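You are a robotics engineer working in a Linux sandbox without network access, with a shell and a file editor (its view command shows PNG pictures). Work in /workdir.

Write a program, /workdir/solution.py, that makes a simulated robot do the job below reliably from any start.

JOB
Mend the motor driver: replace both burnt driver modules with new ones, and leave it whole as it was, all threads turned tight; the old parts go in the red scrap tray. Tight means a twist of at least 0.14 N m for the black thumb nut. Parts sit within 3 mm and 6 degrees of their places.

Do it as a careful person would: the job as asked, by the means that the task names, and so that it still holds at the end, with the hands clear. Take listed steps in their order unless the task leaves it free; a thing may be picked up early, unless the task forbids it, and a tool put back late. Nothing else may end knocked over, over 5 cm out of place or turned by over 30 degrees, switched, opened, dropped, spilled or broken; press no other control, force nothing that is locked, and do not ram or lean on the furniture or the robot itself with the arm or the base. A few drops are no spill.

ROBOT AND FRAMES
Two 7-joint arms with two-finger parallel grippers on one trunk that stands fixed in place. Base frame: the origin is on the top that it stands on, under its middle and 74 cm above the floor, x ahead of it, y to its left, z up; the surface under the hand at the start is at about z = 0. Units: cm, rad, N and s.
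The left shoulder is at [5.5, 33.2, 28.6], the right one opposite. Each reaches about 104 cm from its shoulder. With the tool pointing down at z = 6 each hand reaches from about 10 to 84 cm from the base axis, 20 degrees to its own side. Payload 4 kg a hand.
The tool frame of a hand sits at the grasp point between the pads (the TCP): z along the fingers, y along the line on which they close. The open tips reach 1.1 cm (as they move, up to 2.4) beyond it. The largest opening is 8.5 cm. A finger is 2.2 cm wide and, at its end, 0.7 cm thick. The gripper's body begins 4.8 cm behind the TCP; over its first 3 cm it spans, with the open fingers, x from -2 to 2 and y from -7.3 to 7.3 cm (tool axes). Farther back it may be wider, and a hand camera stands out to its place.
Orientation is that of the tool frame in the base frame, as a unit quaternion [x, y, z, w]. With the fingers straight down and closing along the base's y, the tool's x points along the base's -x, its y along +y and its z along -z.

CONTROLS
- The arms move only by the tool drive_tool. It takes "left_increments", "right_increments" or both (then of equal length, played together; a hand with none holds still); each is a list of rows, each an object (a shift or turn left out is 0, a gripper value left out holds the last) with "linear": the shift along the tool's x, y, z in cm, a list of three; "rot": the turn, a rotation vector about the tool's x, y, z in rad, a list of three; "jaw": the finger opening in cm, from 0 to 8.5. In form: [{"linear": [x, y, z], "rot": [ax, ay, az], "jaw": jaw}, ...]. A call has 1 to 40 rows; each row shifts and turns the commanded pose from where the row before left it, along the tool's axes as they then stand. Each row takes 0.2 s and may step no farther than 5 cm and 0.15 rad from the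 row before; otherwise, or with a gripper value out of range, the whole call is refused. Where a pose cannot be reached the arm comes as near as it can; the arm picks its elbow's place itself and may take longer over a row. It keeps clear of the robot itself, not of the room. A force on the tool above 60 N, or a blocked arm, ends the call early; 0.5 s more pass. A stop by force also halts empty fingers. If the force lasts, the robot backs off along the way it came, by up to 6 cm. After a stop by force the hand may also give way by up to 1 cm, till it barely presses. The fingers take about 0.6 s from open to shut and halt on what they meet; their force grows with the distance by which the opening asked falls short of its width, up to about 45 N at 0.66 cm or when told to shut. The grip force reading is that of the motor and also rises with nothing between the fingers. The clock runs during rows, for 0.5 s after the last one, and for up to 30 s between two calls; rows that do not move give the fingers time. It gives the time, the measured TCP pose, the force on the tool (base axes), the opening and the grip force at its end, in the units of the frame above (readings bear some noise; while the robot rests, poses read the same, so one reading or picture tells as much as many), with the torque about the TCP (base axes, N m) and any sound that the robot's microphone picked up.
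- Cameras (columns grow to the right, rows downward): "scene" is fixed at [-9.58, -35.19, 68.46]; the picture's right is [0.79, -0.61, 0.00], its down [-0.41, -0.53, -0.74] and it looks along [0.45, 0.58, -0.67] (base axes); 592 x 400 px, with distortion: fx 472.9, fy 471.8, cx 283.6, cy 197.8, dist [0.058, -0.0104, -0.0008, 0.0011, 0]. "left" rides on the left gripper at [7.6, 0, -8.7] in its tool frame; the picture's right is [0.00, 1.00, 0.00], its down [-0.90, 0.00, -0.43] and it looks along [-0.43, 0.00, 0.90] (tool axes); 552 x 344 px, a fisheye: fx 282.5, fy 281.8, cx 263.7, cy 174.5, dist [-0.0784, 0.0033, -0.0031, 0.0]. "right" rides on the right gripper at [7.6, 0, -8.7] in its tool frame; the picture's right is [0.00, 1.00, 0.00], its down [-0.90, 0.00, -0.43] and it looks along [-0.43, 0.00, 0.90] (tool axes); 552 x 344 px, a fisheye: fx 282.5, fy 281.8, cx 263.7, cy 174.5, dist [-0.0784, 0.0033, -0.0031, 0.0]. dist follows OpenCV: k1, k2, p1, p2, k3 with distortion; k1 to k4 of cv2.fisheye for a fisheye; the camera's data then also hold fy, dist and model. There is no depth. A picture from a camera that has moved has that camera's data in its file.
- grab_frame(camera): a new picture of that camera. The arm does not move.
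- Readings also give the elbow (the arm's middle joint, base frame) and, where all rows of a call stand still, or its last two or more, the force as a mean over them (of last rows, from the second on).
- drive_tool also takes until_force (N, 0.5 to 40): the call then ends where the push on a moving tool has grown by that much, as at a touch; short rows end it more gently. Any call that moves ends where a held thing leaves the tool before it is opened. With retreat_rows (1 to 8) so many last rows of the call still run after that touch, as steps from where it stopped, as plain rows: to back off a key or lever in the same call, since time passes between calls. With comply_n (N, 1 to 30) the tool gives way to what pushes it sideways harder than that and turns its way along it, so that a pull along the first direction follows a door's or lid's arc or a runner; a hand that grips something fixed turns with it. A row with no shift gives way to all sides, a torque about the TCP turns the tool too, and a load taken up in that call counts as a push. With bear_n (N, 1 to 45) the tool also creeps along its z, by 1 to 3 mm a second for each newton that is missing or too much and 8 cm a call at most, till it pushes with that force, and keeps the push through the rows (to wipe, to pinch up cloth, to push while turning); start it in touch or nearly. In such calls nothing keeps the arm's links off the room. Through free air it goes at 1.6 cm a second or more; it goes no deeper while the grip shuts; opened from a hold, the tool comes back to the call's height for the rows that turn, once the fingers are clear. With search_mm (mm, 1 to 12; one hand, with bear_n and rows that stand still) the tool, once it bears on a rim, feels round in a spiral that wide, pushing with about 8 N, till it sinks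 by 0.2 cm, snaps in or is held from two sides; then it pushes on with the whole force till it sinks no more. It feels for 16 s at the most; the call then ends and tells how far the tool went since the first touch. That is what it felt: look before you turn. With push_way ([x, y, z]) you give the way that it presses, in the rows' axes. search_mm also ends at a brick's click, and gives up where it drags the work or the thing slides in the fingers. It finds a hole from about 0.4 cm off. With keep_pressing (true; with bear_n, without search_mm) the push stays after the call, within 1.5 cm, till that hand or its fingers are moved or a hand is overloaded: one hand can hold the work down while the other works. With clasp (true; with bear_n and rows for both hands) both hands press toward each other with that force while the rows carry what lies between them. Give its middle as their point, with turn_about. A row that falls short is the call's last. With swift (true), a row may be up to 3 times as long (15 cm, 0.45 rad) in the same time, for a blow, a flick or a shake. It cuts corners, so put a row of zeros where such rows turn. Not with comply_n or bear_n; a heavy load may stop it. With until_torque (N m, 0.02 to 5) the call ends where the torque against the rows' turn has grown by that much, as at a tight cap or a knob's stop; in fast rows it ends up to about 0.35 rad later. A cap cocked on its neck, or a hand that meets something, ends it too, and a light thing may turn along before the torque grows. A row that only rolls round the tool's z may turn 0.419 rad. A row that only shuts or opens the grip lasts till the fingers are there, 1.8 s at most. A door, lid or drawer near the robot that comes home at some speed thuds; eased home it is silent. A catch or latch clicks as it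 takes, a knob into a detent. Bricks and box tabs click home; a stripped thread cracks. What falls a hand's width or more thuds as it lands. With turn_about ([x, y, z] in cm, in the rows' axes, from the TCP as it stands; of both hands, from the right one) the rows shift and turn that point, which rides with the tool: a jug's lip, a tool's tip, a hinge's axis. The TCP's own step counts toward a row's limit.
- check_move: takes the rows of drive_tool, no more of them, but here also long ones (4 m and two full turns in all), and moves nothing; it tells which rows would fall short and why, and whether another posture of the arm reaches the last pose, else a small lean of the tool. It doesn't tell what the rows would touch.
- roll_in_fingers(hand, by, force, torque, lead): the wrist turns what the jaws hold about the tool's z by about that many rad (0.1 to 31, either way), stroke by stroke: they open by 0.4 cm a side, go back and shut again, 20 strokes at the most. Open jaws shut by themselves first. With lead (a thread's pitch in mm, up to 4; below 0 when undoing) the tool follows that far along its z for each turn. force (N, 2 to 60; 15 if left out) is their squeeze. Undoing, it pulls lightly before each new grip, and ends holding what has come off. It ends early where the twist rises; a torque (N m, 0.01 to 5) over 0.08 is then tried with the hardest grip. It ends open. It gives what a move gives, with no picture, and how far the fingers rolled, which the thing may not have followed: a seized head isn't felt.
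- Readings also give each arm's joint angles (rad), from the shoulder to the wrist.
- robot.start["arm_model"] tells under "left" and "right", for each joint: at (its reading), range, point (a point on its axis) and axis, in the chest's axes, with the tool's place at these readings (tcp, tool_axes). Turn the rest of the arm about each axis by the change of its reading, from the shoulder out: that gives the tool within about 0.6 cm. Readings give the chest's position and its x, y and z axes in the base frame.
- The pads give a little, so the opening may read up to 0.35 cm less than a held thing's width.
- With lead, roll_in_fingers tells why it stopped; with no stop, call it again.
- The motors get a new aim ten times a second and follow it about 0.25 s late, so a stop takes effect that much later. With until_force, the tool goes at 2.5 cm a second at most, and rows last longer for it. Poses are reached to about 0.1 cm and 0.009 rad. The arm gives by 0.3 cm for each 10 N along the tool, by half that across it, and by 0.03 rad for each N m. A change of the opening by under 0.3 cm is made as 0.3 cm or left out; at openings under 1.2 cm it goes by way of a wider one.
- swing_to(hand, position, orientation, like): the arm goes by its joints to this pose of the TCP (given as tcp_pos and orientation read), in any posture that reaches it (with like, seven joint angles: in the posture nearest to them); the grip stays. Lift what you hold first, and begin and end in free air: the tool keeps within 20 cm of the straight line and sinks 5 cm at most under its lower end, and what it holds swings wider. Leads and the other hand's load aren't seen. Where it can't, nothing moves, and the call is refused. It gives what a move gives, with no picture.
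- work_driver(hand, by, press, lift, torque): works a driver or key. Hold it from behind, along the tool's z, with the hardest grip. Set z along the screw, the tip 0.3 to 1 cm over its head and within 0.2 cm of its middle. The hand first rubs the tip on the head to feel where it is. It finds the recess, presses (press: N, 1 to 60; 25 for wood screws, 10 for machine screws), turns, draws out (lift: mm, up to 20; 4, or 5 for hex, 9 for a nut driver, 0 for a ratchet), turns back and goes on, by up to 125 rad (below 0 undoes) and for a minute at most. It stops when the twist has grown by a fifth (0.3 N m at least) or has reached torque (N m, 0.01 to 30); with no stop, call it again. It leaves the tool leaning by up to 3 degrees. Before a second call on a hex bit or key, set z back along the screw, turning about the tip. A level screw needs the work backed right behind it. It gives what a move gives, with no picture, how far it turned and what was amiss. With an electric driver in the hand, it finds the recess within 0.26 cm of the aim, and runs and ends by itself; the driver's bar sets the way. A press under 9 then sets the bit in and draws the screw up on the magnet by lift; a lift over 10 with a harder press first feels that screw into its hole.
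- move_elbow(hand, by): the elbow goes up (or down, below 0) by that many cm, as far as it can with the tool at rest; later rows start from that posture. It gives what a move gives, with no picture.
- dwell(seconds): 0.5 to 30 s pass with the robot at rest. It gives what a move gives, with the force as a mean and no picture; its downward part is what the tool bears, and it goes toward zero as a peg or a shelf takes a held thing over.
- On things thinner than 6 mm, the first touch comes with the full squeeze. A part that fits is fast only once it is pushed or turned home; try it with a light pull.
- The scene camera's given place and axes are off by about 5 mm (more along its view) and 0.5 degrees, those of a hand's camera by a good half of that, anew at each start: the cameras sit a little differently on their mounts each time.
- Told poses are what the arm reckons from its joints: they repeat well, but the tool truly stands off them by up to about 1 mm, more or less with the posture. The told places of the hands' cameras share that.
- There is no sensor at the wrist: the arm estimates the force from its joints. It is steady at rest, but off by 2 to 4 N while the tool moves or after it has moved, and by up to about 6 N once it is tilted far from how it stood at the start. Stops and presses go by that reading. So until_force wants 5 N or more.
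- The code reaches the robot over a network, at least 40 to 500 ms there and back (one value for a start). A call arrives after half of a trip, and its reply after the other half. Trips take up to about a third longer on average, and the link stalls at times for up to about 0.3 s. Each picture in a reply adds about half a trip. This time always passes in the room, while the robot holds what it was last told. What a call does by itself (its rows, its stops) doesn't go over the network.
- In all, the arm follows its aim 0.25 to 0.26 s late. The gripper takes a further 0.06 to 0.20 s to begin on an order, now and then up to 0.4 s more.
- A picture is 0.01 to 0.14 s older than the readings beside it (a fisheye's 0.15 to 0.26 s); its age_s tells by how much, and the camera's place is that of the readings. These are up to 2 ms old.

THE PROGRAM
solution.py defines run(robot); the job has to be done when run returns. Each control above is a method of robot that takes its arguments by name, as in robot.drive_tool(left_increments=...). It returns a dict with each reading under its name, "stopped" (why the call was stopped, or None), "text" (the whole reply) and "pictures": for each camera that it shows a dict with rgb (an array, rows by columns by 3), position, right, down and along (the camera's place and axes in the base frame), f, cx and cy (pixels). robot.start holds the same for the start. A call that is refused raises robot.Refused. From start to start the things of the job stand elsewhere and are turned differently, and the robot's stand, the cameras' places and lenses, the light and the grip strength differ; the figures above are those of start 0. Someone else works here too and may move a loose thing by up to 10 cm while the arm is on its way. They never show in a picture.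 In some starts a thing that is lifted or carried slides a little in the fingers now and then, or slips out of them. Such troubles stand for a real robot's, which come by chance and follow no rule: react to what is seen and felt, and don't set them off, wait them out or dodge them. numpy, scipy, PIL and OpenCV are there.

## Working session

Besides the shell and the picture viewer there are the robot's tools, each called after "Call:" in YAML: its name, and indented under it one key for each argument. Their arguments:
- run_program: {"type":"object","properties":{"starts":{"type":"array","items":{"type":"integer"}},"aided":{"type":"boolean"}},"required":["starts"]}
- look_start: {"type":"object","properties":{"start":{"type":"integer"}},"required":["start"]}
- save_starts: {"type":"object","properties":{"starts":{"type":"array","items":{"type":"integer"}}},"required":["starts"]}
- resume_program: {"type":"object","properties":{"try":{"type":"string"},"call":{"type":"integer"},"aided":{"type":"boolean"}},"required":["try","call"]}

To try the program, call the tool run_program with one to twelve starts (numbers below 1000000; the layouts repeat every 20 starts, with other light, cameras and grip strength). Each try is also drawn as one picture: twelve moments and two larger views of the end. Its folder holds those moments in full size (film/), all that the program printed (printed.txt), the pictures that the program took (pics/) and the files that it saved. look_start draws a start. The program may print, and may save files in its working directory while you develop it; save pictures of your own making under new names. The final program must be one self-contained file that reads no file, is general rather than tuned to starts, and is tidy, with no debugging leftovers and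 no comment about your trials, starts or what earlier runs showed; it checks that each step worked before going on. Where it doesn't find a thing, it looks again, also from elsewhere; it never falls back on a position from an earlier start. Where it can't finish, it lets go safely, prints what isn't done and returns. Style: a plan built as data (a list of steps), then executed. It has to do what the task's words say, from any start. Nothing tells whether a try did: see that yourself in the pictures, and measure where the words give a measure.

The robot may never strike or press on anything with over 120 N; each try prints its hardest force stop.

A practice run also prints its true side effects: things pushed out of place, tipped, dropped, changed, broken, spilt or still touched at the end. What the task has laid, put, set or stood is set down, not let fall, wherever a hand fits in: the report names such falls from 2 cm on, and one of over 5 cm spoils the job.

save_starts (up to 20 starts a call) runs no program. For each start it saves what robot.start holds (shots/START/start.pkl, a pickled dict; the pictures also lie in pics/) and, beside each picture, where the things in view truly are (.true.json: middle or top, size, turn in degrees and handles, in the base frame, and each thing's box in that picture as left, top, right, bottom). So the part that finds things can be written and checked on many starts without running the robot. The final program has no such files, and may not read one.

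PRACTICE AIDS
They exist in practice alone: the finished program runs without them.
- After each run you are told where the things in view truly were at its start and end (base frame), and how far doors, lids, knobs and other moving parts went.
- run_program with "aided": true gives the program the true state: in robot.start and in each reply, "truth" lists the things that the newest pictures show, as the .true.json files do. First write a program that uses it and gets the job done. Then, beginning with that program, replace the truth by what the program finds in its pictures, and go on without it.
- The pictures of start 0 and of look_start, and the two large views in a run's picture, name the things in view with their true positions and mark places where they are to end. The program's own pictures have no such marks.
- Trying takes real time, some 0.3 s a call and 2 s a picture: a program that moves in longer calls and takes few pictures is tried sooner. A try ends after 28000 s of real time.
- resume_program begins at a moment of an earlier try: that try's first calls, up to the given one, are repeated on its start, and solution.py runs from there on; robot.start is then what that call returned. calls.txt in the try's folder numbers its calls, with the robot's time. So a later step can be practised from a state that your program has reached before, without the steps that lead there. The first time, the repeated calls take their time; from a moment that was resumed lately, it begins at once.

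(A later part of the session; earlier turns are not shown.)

```bash
cd /workdir && ls && wc -l src/*.py dev/*.py build.py && cat build.py && cat src/g_job.py
```

```text
build.py
dev
pics
runs
shots
solution.py
src
start0
tmp
    98 src/a_head.py
    61 src/b_view.py
   159 src/c_edges.py
   170 src/d_solids.py
   196 src/f_arm.py
   667 src/g_job.py
   100 dev/base.py
   152 dev/base2.py
    33 dev/cam.py
    22 dev/e1.py
    36 dev/e10.py
    21 dev/e11.py
    35 dev/e12.py
    32 dev/e13.py
    12 dev/e14.py
    17 dev/e15.py
     8 dev/e16.py
    18 dev/e2.py
    50 dev/e3.py
    57 dev/e4.py
    12 dev/e5.py
    20 dev/e6.py
    56 dev/e7.py
    15 dev/e8.py
    53 dev/e9.py
    55 dev/kin.py
     1 dev/model9.py
    16 dev/mont.py
    52 dev/tail.py
    14 build.py
  2238 total
"""build.py final | build.py dev [last] [run step]"""
import sys, glob, base64, pickle, re
src = ''.join(open(f).read() for f in sorted(glob.glob('/workdir/src/*.py')))
if sys.argv[1] == 'final':
    src = ''.join(l for l in src.splitlines(True) if not l.rstrip().endswith('#dev'))
else:
    last = sys.argv[2] if len(sys.argv) > 2 else 'None'
    state = None
    if len(sys.argv) > 3:
        raw = open(f'/workdir/runs/{sys.argv[3]}/state{sys.argv[4]}.pkl', 'rb').read(); state = base64.b64encode(raw)
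        print('resume', sys.argv[3], 'call', pickle.loads(raw)['calls'])
    src += open('/workdir/dev/tail.py').read() + f'\nLAST = {last}\nSTATE = {state!r}\n'
compile(src, 'solution.py', 'exec')
open('/workdir/solution.py', 'w').write(src)


# ---------------------------------------------------------------- the job

# Places are in the frame of the chassis: its middle at table height, y along its studs.
CRUISE, CARRY = 11.6, 13.0         # TCP heights at which the fingers, and what they hold, clear everything
BOARD_TOP, MAT_TOP = 1.0, 1.2
FLOORS = (0, BOARD_TOP, MAT_TOP, GUARD.top)
STUD_Y, STUD_TOP = 7.8, 8.3
NUT_STARTED = 8.7                  # height of a nut's middle when it sits on the first thread
SOCKETS = (4.5, 1.5, -1.5, -4.5)
SEATED, PAD_TOP = 3.08, 3.66       # heights of a seated module's origin and top
HOLDERS = [(-7.5, -15.7), (-7.5, -21.7)]
PILE = (9.3, 2.0)
NUT_SPOTS = {-1: (7.0, 15.0), 1: (3.0, 15.0)}
TURNING_SPOT = (-9.3, -7.0)
LOOKOUTS = [(-8, -19), (-8, -4), (-10, -32), (2, -16), (-14, -14), (2, 0), (0, 14), (-10, 12)]
FEELING = [0 * X] + [radius * spoke for radius in (0.14, 0.28) for spoke in spokes(6)]


def seat(y):
    return Pose([0, y, SEATED], about(Z, -90))


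class Job:
    def __init__(self, robot):
        self.robot = robot
        self.left, self.right = Arm(robot, 'left'), Arm(robot, 'right')
        self.site = None       # pose of the chassis, which has some play in its nest
        self.board = None      # the same frame, fixed to the board that carries the nest
        self.tray = None
        self.scrap = 0 * X     # where the last burnt module was put
        self.plates = {}       # where each plate was last seen or put
        self.nuts = {}         # the same for each nut that is off its stud
        self.burnt = []        # sockets of the burnt modules
        self.sound = []        # sockets that hold a sound module
        self.pulled = []       # sockets whose burnt module is out
        self.others = []       # places of dark parts that are not the one looked for
        self.hint = None       # where the part in work was last seen or held

    def over(self, x, y, z=CRUISE, yaw=180):
        return self.site @ Pose([x, y, z], down(yaw))

    # ------------------------------------------------------------ handling

    def take(self, arm, grip, opening, width):
        """Come down the last bit to a grip and shut the fingers on that width."""
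        arm.jaw(opening)
        arm.glide(grip @ Pose([0, 0, -2.2]))
        arm.glide(grip, 0.45, until_force=12)
        if (grip.place - arm.tool.place) @ grip.axes[:, 2] > 0.35:
            raise Trouble('the fingers met something')
        arm.grip(width)

    def set_down(self, arm, pose, opening):
        """Lower what is held till it stands, at about this pose of the tool, and let go."""
        arm.glide(pose.raised(1.3))
        arm.shift(-Z * 3.5, 0.2, until_force=7)
        arm.jaw(opening)

    def let_go(self):
        """Put down what is held, and take both hands up and apart."""
        for arm in (self.left, self.right):
            arm.drive([{}])
            arm.aim = arm.tool
            if arm.holds:
                arm.shift(-Z * arm.tool.place[2], 0.3, until_force=7)
                arm.parted = arm.tool.place
            if arm.holds or (arm.width > 1 and arm.reading('grip_force') > 10):
                arm.jaw(min(8.5, arm.width + 1))
            if arm.parted is not None:
                self.hint, arm.parted = arm.parted, None
            arm.rise(CARRY)
        if self.site is not None:
            self.park_right()

    def room(self, grip, opening):
        """How far the open fingertips at a grip stay from the bench and from what stands on it."""
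        tips = grip([[x, side * y, TIP] for x in np.linspace(-1, 1, 5) * FINGER_HALF
                     for y in (opening / 2, opening / 2 + FINGER_THICK) for side in (-1, 1)])
        blocks = [(self.board @ Pose([0, 2, BOARD_TOP]), (12, 28)), (self.site.at(2.0), (5.6, 10))]
        blocks += [(self.board @ Pose([x, y, 1.7]), (0.7, 1.3)) for x, y in HOLDERS]
        blocks += [(self.tray.at(2.9), (4.7, 5.7))] if self.tray else []
        clear = tips[:, 2]
        for top, half in blocks:
            local = top.inverse()(tips)
            clear = np.minimum(clear, np.maximum(local[:, 2], (np.abs(local[:, :2]) - half).max(axis=1)))
        return clear.min()

    # ------------------------------------------------------------ loose small parts

    def is_loose(self, kind, place):
        """Tells a loose part from what belongs where it is."""
        x, y, z = self.site.inverse()(place)
        fixtures = [self.site([0, y, 0]) for y in SOCKETS if y in self.sound or y not in self.pulled] * int(z < 5)
        if kind is not NEW:
            fixtures += [self.board([*holder, 0]) for holder in HOLDERS] + self.others
        in_tray = self.tray and (np.abs(self.tray.inverse()(place)[:2]) < (4.7, 5.7)).all()
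        return (-26 < x < 20 and -42 < y < 30 and -1 < z < 10 and not in_tray
                and all(apart(place, fixture) > 1.2 for fixture in fixtures))

    def measure(self, kind, near):
        """Look at a place from two sides; gives the pose of the part that lies there, or None."""
        views = []
        for yaw, aside in ((180, 0), (115, 7)):
            self.left.travel(Pose(near, down(yaw)).at(CRUISE) @ Pose(X * aside))
            views.append(self.left.look())
            if not any(apart(spot, near) < 7 + aside / 2 for spot in kind.spots(views[-1])):
                return None
        eyes = np.array([view.camera.place for view in views])
        first, second = (kind.spots(view) for view in views)
        meetings = [meeting(eyes, (a, b)) for a in first for b in second]
        places = [place for place, gap in meetings if gap < 0.8 and apart(place, near) < 5 and self.is_loose(kind, place)]
        for place in sorted(places, key=lambda place: apart(place, near))[:3]:
            pose, wrong = kind.fit_resting(views, place)
            bottom = kind.lowest(pose)
            print(kind.name, place, pose.place, pose.yaw, pose.tilt, bottom, wrong)  #dev
            if wrong < 0.4:
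                floor = min(FLOORS, key=lambda z: abs(z - bottom))
                return pose.raised(floor - bottom) if abs(floor - bottom) < 0.2 else pose
        return None

    def find(self, kind, *hints):
        """The pose of a loose part: it is looked for at the hinted places, then all over the bench."""
        def places():
            yield from (hint for hint in hints if hint is not None)
            for x, y in LOOKOUTS:
                self.left.travel(self.over(x, y, 18))
                spots = [spot for spot in kind.spots(self.left.look()) if self.is_loose(kind, spot)]
                yield from sorted(spots, key=lambda spot: -spot[1])

        self.left.jaw(8.5)
        tried = []
        for place in places():
            if all(apart(place, other) > 2 for other in tried) and self.left.strain(Pose(place, down(180)).at(CRUISE)) < 3:
                tried.append(place)
                pose = self.measure(kind, place)
                if pose is not None:
                    self.hint = pose.place
                    return pose
        raise Trouble(f'the {kind.name} was not found')

    def ways_to_hold(self, part, holds):
        """Each hold that closes on a level line, with the upright tool's axes for it."""
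        lines = [(hold, part.axes @ hold.axis) for hold in holds]
        return [(hold, down(heading(line) + side)) for hold, line in lines for side in (90, -90) if abs(line[2]) < 0.2]

    def plan_grip(self, kind, part, hold, upright, leans=(0, 0)):
        """The best grip with the tool at the first lean, if the part is to be set down at the second; and its worth."""
        axes = upright @ about(Y, leans[0])
        touched = part(hold.middle + np.linspace(-1, 1, 11)[:, None] * hold.half)
        later = axes @ about(Y, -leans[1]) @ -Z
        floor = (part(kind.corners) @ later).min()

        def worth(grip):
            x, _, z = grip.inverse()(touched).T
            cover = ramp(FINGER_HALF - np.abs(x), -0.1, 0.2) * ramp(TIP - z, 0, 0.85)
            tips = grip([[-FINGER_HALF, 0, TIP], [FINGER_HALF, 0, TIP]])
            clear = min(self.room(grip, hold.width + 0.8), (tips @ later).min() - floor)
            return cover.mean() - 10 * max(0, 0.15 - clear) - 0.1 * abs(x.mean())

        grip = max((Pose(part(hold.middle), axes) @ Pose([x, 0, hold.depth - less - TIP])
                    for x in np.linspace(-0.6, 0.6, 9) for less in np.arange(0, 1.2, 0.05)), key=worth)
        return grip, worth(grip) - 0.02 * self.left.strain(grip @ Pose([0, 0, -4.5])) ** 2

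    def pick(self, kind, part, hold, grip):
        """Pick a part up, looking once more on the way; gives its pose in the tool."""
        arm, held, near = self.left, grip.inverse() @ part, grip @ Pose([0, 0, -4.5])
        arm.travel(near.at(max(CRUISE, near.place[2])))
        arm.jaw(hold.width + 0.8)
        arm.glide(near)
        seen, wrong = kind.fit([arm.look()], part, SLIDE)
        print('again', seen.place, seen.yaw, wrong)  #dev
        if wrong > 0.45 or apart(seen.place, part.place) > 0.6:
            raise Trouble(f'the {kind.name} is no longer where it was')
        self.take(arm, seen @ held.inverse(), hold.width + 0.8, hold.width)
        return held

    def rearrange(self, kind, part):
        """Carry a part to a free spot, turning it toward upright by leaning the hand away from the chassis."""
        arm, spot, up = self.left, self.board([*TURNING_SPOT, BOARD_TOP]), part.axes[:, 2]
        plans = []
        for hold, upright in self.ways_to_hold(part, kind.holds):
            tilt = np.degrees(np.arctan2(up @ upright[:, 0], up[2]))
            ready = apart(part.place, spot) < 2 and upright[:, 0] @ self.board.axes[:, 1] < -0.95 and not -150 < tilt < 50
            if ready:
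                leans, yaw = (max(-42, -0.4 * abs(tilt)), min(60, 0.6 * abs(tilt))), 270
            elif abs(tilt) < 50:
                leans, yaw = (0, tilt), 270 if tilt > 0 else 90
            else:
                leans, yaw = (0, 0), 90 if tilt > 0 else 270
            grip, worth = self.plan_grip(kind, part, hold, upright, leans)
            plans.append((worth + ready + 0.2 * (hold is BY_SIDES), hold, grip, down(yaw) @ about(Y, leans[1])))
            print('  option', hold.width, tilt, leans, (grip.inverse() @ part).place, worth)  #dev
        _, hold, grip, axes = max(plans, key=lambda plan: plan[0])
        held = self.pick(kind, part, hold, grip)
        end = Pose([0, 0, 0], self.board.axes @ axes)
        end = Pose(spot - flat(end(held.place)) - Z * kind.lowest(end @ held), end.axes)
        height = 9 if self.site.inverse()(part.place)[0] < -7 else CARRY
        arm.rise(height)
        arm.travel(end.at(height))
        self.set_down(arm, end, hold.width + 1.2)
        self.hint = spot
        arm.glide(arm.aim @ Pose([0, 0, -3.5]))
        arm.rise(CRUISE)

    def fetch(self, kind, *hints):
        """Find a part and pick it up, upright and held as it is fitted; gives its pose in the tool."""
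        for _ in range(7):
            part = self.find(kind, *hints)
            if part.tilt < 10:
                (grip, worth), hold = max(((self.plan_grip(kind, part, hold, upright), hold)
                                           for hold, upright in self.ways_to_hold(part, kind.fitting_holds)),
                                          key=lambda plan: plan[0][1])
                print('  grip', (grip.inverse() @ part).place, worth)  #dev
                if worth > 0.35:
                    return self.pick(kind, part, hold, grip)
            self.rearrange(kind, part)
            hints = [self.hint]
        raise Trouble(f'the {kind.name} could not be stood upright')

    # ------------------------------------------------------------ getting ready

    def find_driver(self):
        views = [View(picture) for picture in self.robot.start['pictures'].values()]
        for y in (15, 0, -15, 30):
            pose, score = max((GUARD.spot(view, GUARD.top) for view in views), key=lambda spot: spot[1])
            if score > 0.75:
                self.site = pose.at(0)
                return
            self.left.travel(Pose([28, y, 22], about(Y, -20) @ down(180)))
            views = [self.left.look()]
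        raise Trouble('no yellow fan guard is in sight')

    def park_right(self):
        self.right.rise(CRUISE)
        self.right.travel(Pose([30, -50, 19], down(0)), 5, wrist=0)

    def clear_the_way(self):
        x, y, _ = self.site.place
        here = self.right.tool.place
        self.right.travel(Pose([min(here[0], x), here[1], 21], down(0)), -5, wrist=0)
        self.park_right()
        here = self.left.tool.place
        self.left.travel(Pose([min(here[0], x), min(here[1], y + 12), 21], down(180)))

    def calibrate(self):
        """Look at the guard from four sides, to place it and to learn how the camera sits on the hand."""
        views, poses = [], []
        for x, y, z, yaw in ((0, 0, 16, 270), (0, 0, 16, 180), (0, 0, 16, 90), (-1, -16, 20, 180)):
            self.left.travel(self.over(x, y, z, yaw))
            views.append(self.left.look())
            guess, score = GUARD.spot(views[-1], GUARD.top)
            if score < 0.6:
                raise Trouble('the fan guard is out of sight')
            poses.append(GUARD.fit(views[-1], guess, SLIDE_AND_RISE, 0.75)[0])
            self.site = guess.at(0)
        mount, guard, share = fit_mount(views, poses)
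        print('mount', mount, guard.place, guard.yaw, share)  #dev
        if share < 0.65:
            raise Trouble('the views of the fan guard do not agree')
        self.left.mount, self.site, self.board = mount, guard.at(0), guard.at(0)
        self.plates = {plate.name: guard.at(plate.top) for plate in (GUARD, FAN, SINK)}
< truncated lines 319-399 >
....tool.place, down(270)), -45, wrist=-0.8)
                self.spin(7, 1)
                arm.jaw(1.0)  #dev
                self.twist_felt()  #dev
        else:
            arm.travel(self.over(0, end * STUD_Y, CARRY, 270), -45, wrist=-0.8)
            self.nuts[end] = self.site([0, end * STUD_Y, NUT_STARTED])
            self.take(arm, arm.aim.at(10.15), 3.0, 1.95)
            del self.nuts[end]
            arm.jaw(2.7)
        for _ in range(5):
            if 'twist' in arm.roll(by=12, force=30, lead=0.8, torque=0.22):
                arm.travel(self.over(0, end * STUD_Y, 10.1, 270), -30, wrist=-0.5)
                arm.jaw(0)
                if self.twist_felt() > 0.17:
                    arm.jaw(3.0)
                    arm.rise(CARRY)
                    arm.travel(self.over(0, end * STUD_Y, CARRY) @ Pose(X * 7))  #dev
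                    arm.look()  #dev
                    return
        raise Trouble('the nut did not get tight')

    # ------------------------------------------------------------ plates

    def above_plate(self, pose):
        hovers = [pose.at(max(CRUISE, pose.place[2] + 4)) @ Pose([0, 0, 0], down(yaw)) for yaw in (90, 270)]
        return hovers[0] if self.left.strain(hovers[0]) < 2.6 else hovers[1]

    def find_plate(self, plate):
        """The pose of a plate: it is looked for where it should be, then all over the bench."""
        def best_spot(view):
            return max((plate.spot(view, z) for z in (BOARD_TOP + plate.thickness, 5, 8)), key=lambda spot: spot[1])[0]

        def guesses():
            yield self.plates[plate.name]
            for x, y in [(-3, 0), *LOOKOUTS]:
                self.left.travel(self.over(x, y, 20))
                guess = best_spot(self.left.look())
                if apart(guess.place, self.site.place) < 28:
                    yield guess

        self.left.jaw(8.5)
        for guess in guesses():
            self.left.travel(self.above_plate(Pose(guess.place, about(Z, guess.yaw))))
            view = self.left.look()
            for start, free in ((guess, SLIDE_AND_RISE), (None, SLIDE_AND_RISE), (None, ANY_WAY)):
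                pose, share = plate.fit(view, start or best_spot(view), free, 0.75)
                print(plate.name, pose.place, pose.yaw, pose.tilt, share)  #dev
                if share > 0.85:
                    level = min((plate.top, plate.piled), key=lambda z: abs(z - pose.place[2]))
                    self.plates[plate.name] = pose.at(level) if abs(level - pose.place[2]) < 0.2 else pose
                    return self.plates[plate.name]
        raise Trouble(f'the {plate.name} was not found')

    def lift_plate(self, plate, pose):
        """Lift a plate by its sides till it clears the studs; gives its pose in the tool."""
        arm = self.left
        grip = pose @ Pose(Z * (TIP + 0.1 - plate.thickness), down(90 if arm.aim.axes[:, 0] @ pose.axes[:, 1] < 0 else 270))
        self.take(arm, grip, 5.6, 4.4)
        arm.rise(STUD_TOP + 1.7 + TIP + 0.1, 1.0)
        return grip.inverse() @ pose

    def carry_plate(self, plate, held, goal):
        """Carry a plate over its goal; gives its pose in the tool as it is then seen."""
        arm = self.left
        arm.glide((goal @ held.inverse()).at(arm.aim.place[2]), 2.0)
        view = arm.look()
        for free in (SLIDE_AND_RISE, ANY_WAY):
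            pose, share = plate.fit(view, arm.tool @ held, free, 0.75)
            print('in hand', held.place, (arm.tool.inverse() @ pose).place, pose.yaw, pose.tilt, share)  #dev
            if share > 0.7:
                return arm.tool.inverse() @ pose
        return held

    def take_off_plate(self, plate):
        arm, goal = self.left, self.board @ Pose([*PILE, plate.piled])
        pose = self.find_plate(plate)
        if apart(pose.place, goal.place) > 1 or pose.tilt > 5:
            held = self.carry_plate(plate, self.lift_plate(plate, pose), goal)
            self.plates[plate.name] = goal
            self.set_down(arm, goal @ held.inverse(), 5.6)
            arm.rise(CRUISE)
            if apart(self.find_plate(plate).place, goal.place) > 1:
                raise Trouble(f'the {plate.name} does not lie where it was put')

    def sits_on_studs(self, plate, pose):
        return apart(pose.place, self.site.place) < 0.4 and abs(pose.place[2] - plate.top) < 0.25 and pose.tilt < 3

    def put_on_plate(self, plate):
        arm = self.left
        pose = self.find_plate(plate)
        if not self.sits_on_studs(plate, pose):
            held = self.carry_plate(plate, self.lift_plate(plate, pose), self.site)
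            for offset in FEELING:
                goal = self.site @ Pose(offset[[1, 0, 2]] + Z * plate.top) @ held.inverse()
                above = goal.raised(STUD_TOP + 0.8 + plate.thickness - plate.top)
                arm.rise(above.place[2], 1.0)
                arm.glide(above, 0.5)
                arm.glide(goal.raised(-0.15), 0.3, until_force=8)
                print('plate down', offset, arm.tool.place[2] - goal.place[2])  #dev
                if arm.tool.place[2] < goal.place[2] + 0.4:
                    break
            else:
                arm.rise(above.place[2] + 1, 1.0)
                arm.glide((pose @ held.inverse()).at(arm.aim.place[2]), 2.0)
                raise Trouble(f'the {plate.name} does not go onto the studs')
            arm.jaw(5.6)
            self.plates[plate.name] = self.site.at(plate.top)
            arm.rise(CRUISE)
            pose = self.find_plate(plate)
            if not self.sits_on_studs(plate, pose):
                raise Trouble(f'the {plate.name} does not sit flat on the studs')
        self.site = Pose(flat(pose.place), about(Z, pose.yaw))

    # ------------------------------------------------------------ modules

    def seats(self):
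        return [seat(y) for y in self.sound]

    def measure_chassis(self):
        """Place the open chassis anew by the sound modules in it."""
        for x, yaw in ((-2, 180), (-4, 180), (0, 150), (0, 210)):
            self.left.travel(self.over(x, 0, CRUISE + 0.5, yaw))
            view = self.left.look()
            windows = [Window(view, self.site(each.place), 1.7, module_looks) for each in self.seats()]
            site, wrong = fit_solid(windows, NEW.solid, self.site, SLIDE, self.seats())
            print('site', site.place, site.yaw, wrong)  #dev
            if wrong < 0.35:
                self.site = site
                return view
        raise Trouble('the modules in the chassis could not be measured')

    def find_burnt(self):
        """A sound module carries a pale blue pad."""
        self.left.jaw(5.6)
        for x in (-2, -4, 0):
            self.left.travel(self.over(x, 0, CRUISE + 0.5))
            view = self.left.look()
            pads = np.array([[(0.2 + dx, y + dy, PAD_TOP) for dx in (-0.4, 0.4) for dy in (-0.4, 0.4)] for y in SOCKETS])
            blue = view.sample(view.rgb, view.project(self.site(pads)))[..., 2].mean(axis=1)
            print('pads', blue)  #dev
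            self.burnt = [y for y, level in zip(SOCKETS, blue) if level < 0.5 * blue.max()]
            self.sound = [y for y in SOCKETS if y not in self.burnt]
            if len(self.burnt) == 2:
                return
        raise Trouble('two burnt modules do not show')

    def find_tray(self, arm):
        """Place the scrap tray; gives the view that showed it."""
        last = [self.site.inverse()(self.tray.place)[:2] - (3, 0)] if self.tray else []
        for x, y in last + [(1, -17), (1, -26), (-6, -17), (4, -8), (-8, -28)]:
            arm.travel(self.over(x, y, 16), -20 if arm is self.left else -5)
            view = arm.look()
            for pose, length, width, _ in view.patches(red_mask(view), 2.9):
                if 10 < length < 14.5 and 8 < width < 12:
                    print('tray', pose.place, pose.yaw, length, width)  #dev
                    self.tray = pose.at(0)
                    return view
        raise Trouble('the scrap tray was not found')

    def pull(self, y):
        """One hand holds the chassis down by the next module inward while the other pulls; gives the puller."""
        side = int(np.sign(y))
        puller, holder = (self.left, self.right) if side > 0 else (self.right, self.left)
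        self.measure_chassis()
        yaw = {self.left: 270, self.right: 90}
        hold = about(Y, 8) @ about(X, 37 * side) @ down(yaw[holder])
        hold = self.site @ Pose([0.2, y - 3.3 * side, PAD_TOP], hold) @ Pose([-FINGER_HALF, 0, -TIP - 0.05])
        grip = self.site @ Pose([0, y, 2.45], about(X, -12 * side) @ down(yaw[puller])) @ Pose([0, 0, -TIP])
        self.left.travel(self.over(0, 12, 14, 270))
        self.right.travel(self.over(0, -22, 16, 90), -5)
        holder.jaw(0)
        holder.travel(hold.raised(7), -5)
        holder.shift(-Z * 6.6)
        holder.drive([{}] * 3, bear_n=30, push_way=(-hold.axes[2]).tolist(), keep_pressing=True)
        puller.travel(Pose(grip.place + [0, 2 * side, 7], grip.axes), -10)
        self.take(puller, grip, 3.8, 2.8)
        puller.shift(Z * 2.0, 0.15)
        puller.look()  #dev
        self.pulled.append(y)
        puller.shift(np.array([0, side, 6.5]))
        puller.shift(np.array([0, 6.0 * side, 0]))
        holder.shift(Z * 8)
        holder.aim = holder.tool
        if holder is self.right:
            self.park_right()
        else:
            holder.travel(self.over(0, 12, 14, 270))
        return puller

    def count_scrap(self):
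        """How many modules lie in the tray, by the dark area in it."""
        view = self.find_tray(self.left)
        inside = np.dstack([*np.meshgrid(np.arange(-3.9, 4, 0.1), np.arange(-4.9, 5, 0.1)), np.full((99, 79), 2.5)])
        r, g, _ = cv2.split(view.sample(view.rgb, view.project(self.tray(inside))))
        area = (r - g < 0.35 * np.median(r - g)).sum() * 0.01
        print('scrap', area)  #dev
        return round(area / 5.2)

    def scrap_burnt(self, index):
        y = self.burnt[index]
        if y not in self.pulled:
            arm = self.pull(y)
        elif self.count_scrap() > index:
            return
        else:
            arm, self.others = self.left, list(self.nuts.values())
            part = self.find(BURNT, self.hint)
            (grip, _), hold = max(((self.plan_grip(BURNT, part, hold, upright), hold)
                                   for hold, upright in self.ways_to_hold(part, BURNT.holds)), key=lambda plan: plan[0][1])
            self.pick(BURNT, part, hold, grip)
            arm.rise(CARRY)
        self.find_tray(arm)
        place = self.scrap = max(self.tray([[0, 2, CRUISE], [0, -2, CRUISE]]), key=lambda place: apart(place, self.scrap))
        tool = min((Pose(place, self.tray.axes @ down(yaw)) for yaw in (90, 270)), key=arm.strain)
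        arm.travel(tool)
        self.set_down(arm, tool.at(4.2), 3.6)
        arm.rise(CRUISE)
        if arm is self.right:
            self.park_right()
        if self.count_scrap() <= index:
            raise Trouble('the burnt module is not in the tray')

    def stands_in_socket(self, y):
        """Tells whether a new module stands in a socket, home or not."""
        pose, wrong = NEW.fit([self.measure_chassis()], (self.site @ seat(y)).raised(0.3), SLIDE_AND_RISE,
                              [self.site @ each for each in self.seats()])
        off = (self.site @ seat(y)).inverse() @ pose
        print('in socket', off.place, off.yaw, wrong)  #dev
        return wrong < 0.35 and np.abs(off.place - Z * 0.4).max() < 0.65 and abs(off.yaw) < 8

    def insert(self, y):
        """Fetch a new module and stand it in a socket."""
        arm = self.left
        held = self.fetch(NEW, self.hint)
        home = self.site @ seat(y) @ held.inverse()
        arm.rise(CARRY)
        arm.travel(home.at(CARRY), -10)
        arm.glide(home.raised(2.2))
        arm.look()  #dev
        arm.glide(home.raised(1.0), 0.25, until_force=6)
        arm.drive([{}] * 2, bear_n=15, search_mm=3)
        print('depth', arm.tool.place - home.place)  #dev
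        arm.jaw(3.8)
        arm.shift(Z * 7)
        arm.aim = arm.tool
        self.hint = home(held.place)

    def fit_new(self, index):
        arm, y = self.left, self.burnt[index]
        if not self.stands_in_socket(y):
            self.insert(y)
            if not self.stands_in_socket(y):
                raise Trouble('the new module is not in its socket')
        arm.jaw(0)
        for x, force in ((-0.1, 40), (-0.4, 45), (0.2, 45)):
            press = self.over(x, y, PAD_TOP + TIP + 1.3, 90)
            arm.travel(press.at(CRUISE), -10)
            arm.glide(press)
            arm.drive([{}] * 8, bear_n=force)
            high = arm.tool.place[2] - PAD_TOP - TIP
            print('pressed', self.site.inverse()(arm.tool.place), high)  #dev
            arm.shift(Z * 7)
            arm.aim = arm.tool
            if high < 0.11:
                break
        else:
            raise Trouble('the new module does not go home')
        arm.jaw(5.6)
        self.sound.append(y)
        self.measure_chassis()

    def withdraw(self):
        self.left.travel(self.over(-2, 6, 18))
        self.left.look()  #dev


PLAN = [
    ('find the driver', Job.find_driver),
    ('clear the way', Job.clear_the_way),
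    ('measure the driver', Job.calibrate),
    ('take off the right nut', Job.take_off_nut, -1),
    ('take off the left nut', Job.take_off_nut, 1),
    ('take off the fan guard', Job.take_off_plate, GUARD),
    ('take off the fan block', Job.take_off_plate, FAN),
    ('take off the heat sink', Job.take_off_plate, SINK),
    ('find the burnt modules', Job.find_burnt),
    ('scrap the first burnt module', Job.scrap_burnt, 0),
    ('fit the first new module', Job.fit_new, 0),
    ('scrap the second burnt module', Job.scrap_burnt, 1),
    ('fit the second new module', Job.fit_new, 1),
    ('put on the heat sink', Job.put_on_plate, SINK),
    ('put on the fan block', Job.put_on_plate, FAN),
    ('put on the fan guard', Job.put_on_plate, GUARD),
    ('screw on the left nut', Job.put_on_nut, 1),
    ('screw on the right nut', Job.put_on_nut, -1),
    ('withdraw', Job.withdraw),
]
TRIES = 4


def perform(job, name, action, *arguments):
    """Do one step, beginning it anew after a mishap; tells whether it got done."""
    job.hint = None
    for _ in range(TRIES):
        try:
            action(job, *arguments)
            return True
        except (Trouble, job.robot.Refused) as trouble:
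            print(f'Trouble with "{name}": {trouble}')
        try:
            job.let_go()
        except (Trouble, job.robot.Refused) as trouble:
            print(f'Trouble with letting go: {trouble}')
    return False


def run(robot):
    job = Job(robot)
    for number, step in enumerate(PLAN):
        if not perform(job, *step):
            print('Not done: ' + '; '.join(name for name, *_ in PLAN[number:]))
            return
    print('The driver is mended.')
```

```bash
cd /workdir && cat src/a_head.py src/b_view.py src/f_arm.py dev/tail.py
```

```text
"""Mend the motor driver: open it, swap the burnt modules, close it and tighten its nuts.

Lengths are in cm, forces in N. A pose is a pair (place, axes) in the base frame.
"""
import time
from collections import namedtuple

import cv2
import numpy as np
from scipy.optimize import least_squares
from scipy.spatial.transform import Rotation

X, Y, Z = np.eye(3)


class Trouble(Exception):
    """A step did not work."""


# ---------------------------------------------------------------- geometry

def unit(v):
    return np.asarray(v, float) / (np.linalg.norm(v) + 1e-12)


def turn(vector):
    return Rotation.from_rotvec(vector).as_matrix()


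def about(axis, degrees):
    return turn(unit(axis) * np.radians(degrees))


def down(yaw):
    """Tool axes with the fingers down; the hand camera stands out opposite to `yaw`."""
    return about(Z, yaw) @ np.diag([-1.0, 1.0, -1.0])


def heading(v):
    return np.degrees(np.arctan2(v[1], v[0]))


def wrap(degrees, period=360):
    return (degrees + period / 2) % period - period / 2


def angle(a, b):
    return np.degrees(np.arctan2(np.linalg.norm(np.cross(a, b)), np.dot(a, b)))


def flat(v):
    return np.array([v[0], v[1], 0.0])


def apart(a, b):
    """Distance of two places, seen from above."""
    return np.hypot(a[0] - b[0], a[1] - b[1])


def swing_twist(start, end):
    """Split the turn between two tool frames into a tilt of z and a roll about it."""
    tilt = unit(np.cross(start[:, 2], end[:, 2])) * np.radians(angle(start[:, 2], end[:, 2]))
    rest = (turn(tilt) @ start).T @ end
    return tilt, np.arctan2(rest[1, 0], rest[0, 0])


class Pose:
    """A frame: its origin and its axes (as columns)."""

    def __init__(self, place, axes=np.eye(3)):
        self.place, self.axes = np.array(place, float), axes

    def __call__(self, points):
        return np.asarray(points, float) @ self.axes.T + self.place

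    def __matmul__(self, other):
        return Pose(self(other.place), self.axes @ other.axes)

    def inverse(self):
        return Pose(-self.place @ self.axes, self.axes.T)

    def nudged(self, step):
        """Shifted by step[:3] and turned by step[3:] about its own origin, in base axes."""
        return Pose(self.place + step[:3], turn(step[3:]) @ self.axes)

    def raised(self, by):
        return Pose(self.place + Z * by, self.axes)

    def at(self, z):
        return self.raised(z - self.place[2])

    @property
    def yaw(self):
        return heading(self.axes[:, 0])

    @property
    def tilt(self):
        return angle(self.axes[:, 2], Z)


# ---------------------------------------------------------------- pictures

class View:
    """A picture and where it was taken; `mount` corrects the told place of the camera."""

    def __init__(self, picture, mount=np.zeros(6)):
        self.picture = picture
        self.rgb = picture['rgb'].astype(np.float32)
        self.focal = np.array([picture['f'], picture.get('fy', picture['f'])])
        self.middle = np.array([picture['cx'], picture['cy']])
        self.told = Pose(picture['position'], np.array([picture[k] for k in ('right', 'down', 'along')]).T)
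        self.remount(mount)

    def remount(self, mount):
        self.camera = self.told @ Pose(mount[:3], turn(mount[3:]))

    def bend(self, off_axis):
        """Distance from the picture's middle, in focal lengths, of a ray at this angle."""
        k = self.picture['dist']
        if len(k) == 4:
            return off_axis * np.polyval([*k[::-1], 1], off_axis ** 2)
        r = np.tan(np.minimum(off_axis, 1.0))
        return r * np.polyval([k[1], k[0], 1], r ** 2)

    def project(self, points):
        local = self.camera.inverse()(points)
        r = np.linalg.norm(local[..., :2], axis=-1, keepdims=True) + 1e-9
        return self.middle + self.focal * local[..., :2] / r * self.bend(np.arctan2(r, local[..., 2:]))

    def sample(self, image, pixels):
        pixels = pixels.astype(np.float32)
        return cv2.remap(image, pixels[..., 0], pixels[..., 1], cv2.INTER_LINEAR)

    def plan(self, image, z, cell):
        """The image as a map of the level z, and the place of that map's first cell."""
        ahead = 0 if len(self.picture['dist']) == 4 else 45
        corner = self.camera.place[:2] + unit(self.camera.axes[:2, 2]) * ahead - 45
        xs, ys = np.meshgrid(*(np.arange(c, c + 90, cell) for c in corner))
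        return self.sample(image, self.project(np.dstack([xs, ys, np.full_like(xs, z)]))), corner

    def patches(self, mask, z, gap=0.2, cell=0.1):
        """The mask's patches as they would lie at height z: (pose, length, width, area) of each."""
        plan, corner = self.plan(mask.astype(np.uint8), z, cell)
        plan = cv2.morphologyEx(plan, cv2.MORPH_CLOSE, disc(gap / cell))
        found = []
        for outline in cv2.findContours(plan, cv2.RETR_EXTERNAL, cv2.CHAIN_APPROX_SIMPLE)[0]:
            middle, (a, b), degrees = cv2.minAreaRect(outline)
            pose = Pose([*(corner + np.array(middle) * cell), z], about(Z, wrap(degrees + 90 * (a > b), 180)))
            found.append((pose, max(a, b) * cell, min(a, b) * cell, cv2.contourArea(outline) * cell ** 2))
        return found


def disc(width):
    size = int(width) // 2 * 2 + 1
    return cv2.getStructuringElement(cv2.MORPH_ELLIPSE, (size, size))


def ramp(value, low, high):
    return np.clip((value - low) / (high - low), 0, 1)


# ---------------------------------------------------------------- arms

TIP = 2.3          # how far the nearly shut fingertips reach beyond the TCP
FINGER_HALF, FINGER_THICK = 1.1, 0.7
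COLUMNS = [(0, 0), (5.5, 33.2), (5.5, -33.2)]   # where the robot stands on the bench


class Chain:
    """An arm's joints, to choose postures that keep the elbow near the robot."""

    def __init__(self, start, hand):
        model = start['arm_model'][hand]
        chest = Pose(start['chest position'], np.array(start['chest axes']).T)
        self.side = 1 if hand == 'left' else -1
        self.at, self.range, self.points = np.array(model['at']), np.array(model['range']), chest(model['point'])
        self.axes = np.array([unit(chest.axes @ axis) for axis in model['axis']])
        self.tool = chest @ Pose(model['tcp'], np.array(model['tool_axes']).T)

    def forward(self, joints):
        """The tool's pose, and a point and the axis of each joint."""
        frame, points, axes = Pose([0, 0, 0]), [], []
        for point, axis, turned in zip(self.points, self.axes, turn(self.axes * (joints - self.at)[:, None])):
            points.append(frame(point))
            axes.append(frame.axes @ axis)
            frame = frame @ Pose(point - turned @ point, turned)
        return frame @ self.tool, np.array(points), np.array(axes)

    def swivel(self, joints):
        """How far the elbow leans outward from straight above the line from shoulder to wrist."""
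        points = self.forward(joints)[1]
        line, elbow = unit(points[5] - points[1]), points[3] - points[1]
        up = unit(Z - line * line[2])
        return np.arctan2(self.side * elbow @ np.cross(up, line), elbow @ up)

    def solve(self, joints, goal, swivel=None):
        joints = np.array(joints, float)
        for _ in range(60):
            tool, points, axes = self.forward(joints)
            slopes = np.vstack([np.cross(axes, tool.place - points).T / 40, axes.T])
            error = np.r_[(goal.place - tool.place) / 40, Rotation.from_matrix(goal.axes @ tool.axes.T).as_rotvec()]
            if swivel is not None:
                now = self.swivel(joints)
                row = [(self.swivel(joints + 1e-4 * way) - now) / 1e-4 for way in np.eye(7)[:4]]
                slopes, error = np.vstack([slopes, row + [0, 0, 0]]), np.r_[error, swivel - now]
            if np.abs(error).max() < 1e-3:
                return joints
            step = slopes.T @ np.linalg.solve(slopes @ slopes.T + 1e-4 * np.eye(len(error)), error)
            joints += step * min(1, 0.3 / np.abs(step).max())
        return None

    def posture(self, goal, swivel):
        """Joint angles for a tool pose with the elbow up, or None."""
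        wrist = goal([0, 0, -31]) - self.points[1]
        lean = -np.sign(swivel) * 0.6
        joints = np.array([lean - self.side * np.arctan2(wrist[1], wrist[0]), 0.5, lean, 1.9, 0, 0.8, 0])
        joints[6] = self.side * swing_twist(self.forward(joints)[0].axes, goal.axes)[1]
        joints = self.solve(joints, goal, np.radians(swivel))
        if joints is None:
            return None
        joints[6] = wrap(joints[6], 2 * np.pi)
        return joints if ((joints > self.range[:, 0] + 0.03) & (joints < self.range[:, 1] - 0.03)).all() else None

    def route(self, start, end):
        """Postures between two others, so close together that the tool keeps to a straight line."""
        first, last = self.forward(start)[0], self.forward(end)[0]
        for count in range(1 + int(abs(end[6] - start[6]) / 2.4), 9):
            way = [start]
            for part in np.arange(1, count) / count:
                joints = start + (end - start) * part
                axes = self.forward(joints)[0].axes
                pointing = unit(first.axes[:, 2] * (1 - part) + last.axes[:, 2] * part)
                goal = Pose(first.place * (1 - part) + last.place * part, turn(np.cross(axes[:, 2], pointing)) @ axes)
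                solved = self.solve(joints, goal)
                way.append(joints if solved is None else solved)
            way.append(end)
            places = [self.forward(joints)[0].place for joints in way]
            bulges = [self.forward((a + b) / 2)[0].place - (p + q) / 2
                      for a, b, p, q in zip(way, way[1:], places, places[1:])]
            if np.linalg.norm(bulges, axis=1).max() < 0.7:
                break
        return way[1:-1]


def roll_rows(radians):
    count = int(np.ceil(abs(radians) / 0.41))
    return [{'rot': [0, 0, radians / count]}] * count


class Arm:
    """One arm with its gripper and camera. `aim` is the pose last commanded, `tool` the one measured."""

    def __init__(self, robot, hand):
        self.robot, self.hand = robot, hand
        self.chain = Chain(robot.start, hand)
        self.mount = np.zeros(6)
        self.reply = robot.start
        self.aim = self.tool
        self.holds = None      # width of what is held
        self.parted = None     # where it last parted from a thing against the plan

    def reading(self, name):
        return np.array(self.reply[f'{self.hand}_{name}'], float)

    @property
    def tool(self):
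        return Pose(self.reading('tcp_pos'), Rotation.from_quat(self.reading('orientation')).as_matrix())

    @property
    def width(self):
        return float(self.reading('grip_width'))

    def note(self, reply):
        """Take in a reply; the fingers go on shutting if what they held is gone."""
        self.reply = reply
        if self.holds and self.width < self.holds - 0.5:
            self.holds, self.aim, self.parted = None, self.tool, self.tool.place
            raise Trouble('it slipped out of the fingers')

    def look(self):
        time.sleep(0.3)
        return View(self.robot.grab_frame(camera=self.hand)['pictures'][self.hand], self.mount)

    def drive(self, rows, **options):
        """Play rows; gives the reason if they were stopped."""
        for first in range(0, len(rows), 40):
            self.note(self.robot.drive_tool(**{f'{self.hand}_increments': rows[first:first + 40]}, **options))
            if self.reply['stopped']:
                break
        for row in rows:
            self.aim = self.aim @ Pose(row.get('linear', [0, 0, 0]), turn(row.get('rot', [0, 0, 0])))
        if self.reply['stopped'] or 'bear_n' in options:
            self.aim = self.tool
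        return self.reply['stopped']

    def glide(self, goal, step=3.0, **options):
        """Go to a pose in a straight line; gives the reason if it was stopped."""
        tilt, twist = swing_twist(self.aim.axes, goal.axes)
        shift = goal.place - self.aim.place
        count = int(np.ceil(max(1, np.linalg.norm(shift) / step, (np.linalg.norm(tilt) + abs(twist)) / 0.14)))
        frames = [turn(tilt * k / count) @ self.aim.axes @ turn(Z * twist * k / count) for k in range(count + 1)]
        return self.drive([{'linear': (shift @ a / count).tolist(), 'rot': Rotation.from_matrix(a.T @ b).as_rotvec().tolist()}
                           for a, b in zip(frames, frames[1:])], **options)

    def shift(self, by, step=3.0, **options):
        return self.glide(Pose(self.aim.place + by, self.aim.axes), step, **options)

    def rise(self, z, step=3.0):
        if self.aim.place[2] < z:
            self.shift(Z * (z - self.aim.place[2]), step)

    def jaw(self, opening):
        self.holds = None
        self.drive([{'jaw': float(opening)}])

    def grip(self, width):
        self.jaw(max(0, width - 1))
        if abs(self.width - width) > 0.35:
            self.jaw(width + 1)
            raise Trouble('the grip missed')
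        self.holds = width

    def roll(self, **options):
        self.reply = self.robot.roll_in_fingers(hand=self.hand, **options)
        self.aim = self.tool
        return self.reply['stopped'] or ''

    def strain(self, goal, swivel=-20):
        """How far the wrist is rolled from its middle at a pose; infinite where it is out of reach."""
        joints = self.chain.posture(goal, swivel)
        if joints is None or min(apart(goal([7.6, 0, -8.7]), column) for column in COLUMNS) < 11:
            return np.inf
        return abs(joints[6])

    def travel(self, goal, swivel=-20, wrist=None):
        """Go through free air to a pose, with the elbow at that swivel. `wrist` sets the last joint instead of the roll."""
        postures = (self.chain.posture(goal, swivel + change) for change in (0, -12, 12, -24, 24))
        end = next((joints for joints in postures if joints is not None), None)
        if end is None:
            raise Trouble(f'the {self.hand} hand cannot reach {np.round(goal.place)}')
        if wrist is not None:
            goal = goal @ Pose([0, 0, 0], turn(Z * self.chain.side * (wrist - end[6])))
            end[6] = wrist
        stops = [(self.chain.forward(joints)[0], joints) for joints in self.chain.route(self.reading('joint angles'), end)]
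        for pose, joints in stops + [(goal, end)]:
            try:
                self.note(self.robot.swing_to(hand=self.hand, position=pose.place.tolist(), like=joints.tolist(),
                                              orientation=Rotation.from_matrix(pose.axes).as_quat().tolist()))
                self.aim = self.tool if self.reply['stopped'] else pose
            except self.robot.Refused:
                print('swing refused', pose.place, joints)  #dev
                self.glide(pose)
        if np.linalg.norm(self.tool.place - goal.place) > 1 or np.abs(self.tool.axes - goal.axes).max() > 0.1:
            self.aim = self.tool
            raise Trouble(f'the {self.hand} hand was stopped on its way to {np.round(goal.place)}')


# ---- development wrapper
import pickle, base64, traceback
np.set_printoptions(suppress=True, precision=3, linewidth=220)
_print = print
def print(*a):
    with open('log.txt', 'a') as f: _print(*a, file=f)
    if str(a[0]).startswith('Trouble'): _print(*a)

class Spy:
    def __init__(s, robot, n):
        s.r, s.start, s.Refused, s.n, s.step = robot, robot.start, robot.Refused, n, ''
    def __getattr__(s, name):
        def call(**kw):
            s.n += 1
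            res = getattr(s.r, name)(**kw)
            h = kw.get('hand') or kw.get('camera') or ('left' if 'left_increments' in kw else 'right')
            if name == 'grab_frame':
                pic = dict(res['pictures'][h]); arm = getattr(s.job, h)
                pic.update(tcp=arm.tool.place, R=arm.tool.axes, truth=res.get('truth'), width=arm.width, mount=arm.mount, step=s.step)
                if s.job.site is not None: pic['site'] = (s.job.site.place, s.job.site.axes)
                pickle.dump(pic, open(f'p{s.n:03d}.pkl', 'wb')); print(f'   {s.n} picture {h}')
                return res
            rows = kw.get(h + '_increments')
            what = f"{len(rows)} rows {rows[0] if len(rows) == 1 and 'jaw' in rows[0] else ''}" if rows else ''
            opt = {k: v for k, v in kw.items() if not k.endswith('increments') and k not in ('hand', 'position', 'orientation', 'like', 'push_way')}
            print(f"   {s.n} {h[0]} {name[:5]} {what} {opt or ''} -> {res[h + '_tcp_pos']} F {res[h + '_ft_force']} w {res[h + '_grip_width']} q7 {res[h + '_joint angles'][6]:.2f} el {np.round(res[h + '_elbow'])} t {res['t']} {res.get('heard') or ''} {res.get('fingers rolled') or ''} {(res['stopped'] or '')[:200]}")
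            return res
        return call

def run(robot):
    first, calls = 0, 0
    if STATE:
        saved = pickle.loads(base64.b64decode(STATE)); first, calls = saved['next'], saved['calls']
        robot.start.setdefault('arm_model', saved['arm_model'])
    spy = Spy(robot, calls); job = Job(spy); spy.job = job
    pack = lambda v: ('pose', v.place, v.axes) if isinstance(v, Pose) else {k: pack(x) for k, x in v.items()} if isinstance(v, dict) else v
    unpack = lambda v: Pose(*v[1:]) if isinstance(v, tuple) and len(v) == 3 and isinstance(v[0], str) else {k: unpack(x) for k, x in v.items()} if isinstance(v, dict) else v
    if STATE:
        vars(job).update(unpack(saved['job'])); job.left.mount = saved['mount']
    for number, (name, action, *arguments) in list(enumerate(PLAN))[first:LAST]:
        print(f'== {number} {name} (after call {spy.n})'); spy.step = name
        try:
            if not perform(job, name, action, *arguments):
                print('FAILED', number, name); _print('FAILED', number, name); return
        except Exception as e:
            print('FAILED', traceback.format_exc()); _print('FAILED', number, name, repr(e))
            return
        pickle.dump(dict(next=number + 1, calls=spy.n, arm_model=robot.start['arm_model'], mount=job.left.mount,
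                         job=pack({k: v for k, v in vars(job).items() if k not in ('robot', 'left', 'right')})), open(f'state{number + 1}.pkl', 'wb'))
    print('ALL DONE'); _print('ALL DONE')
```

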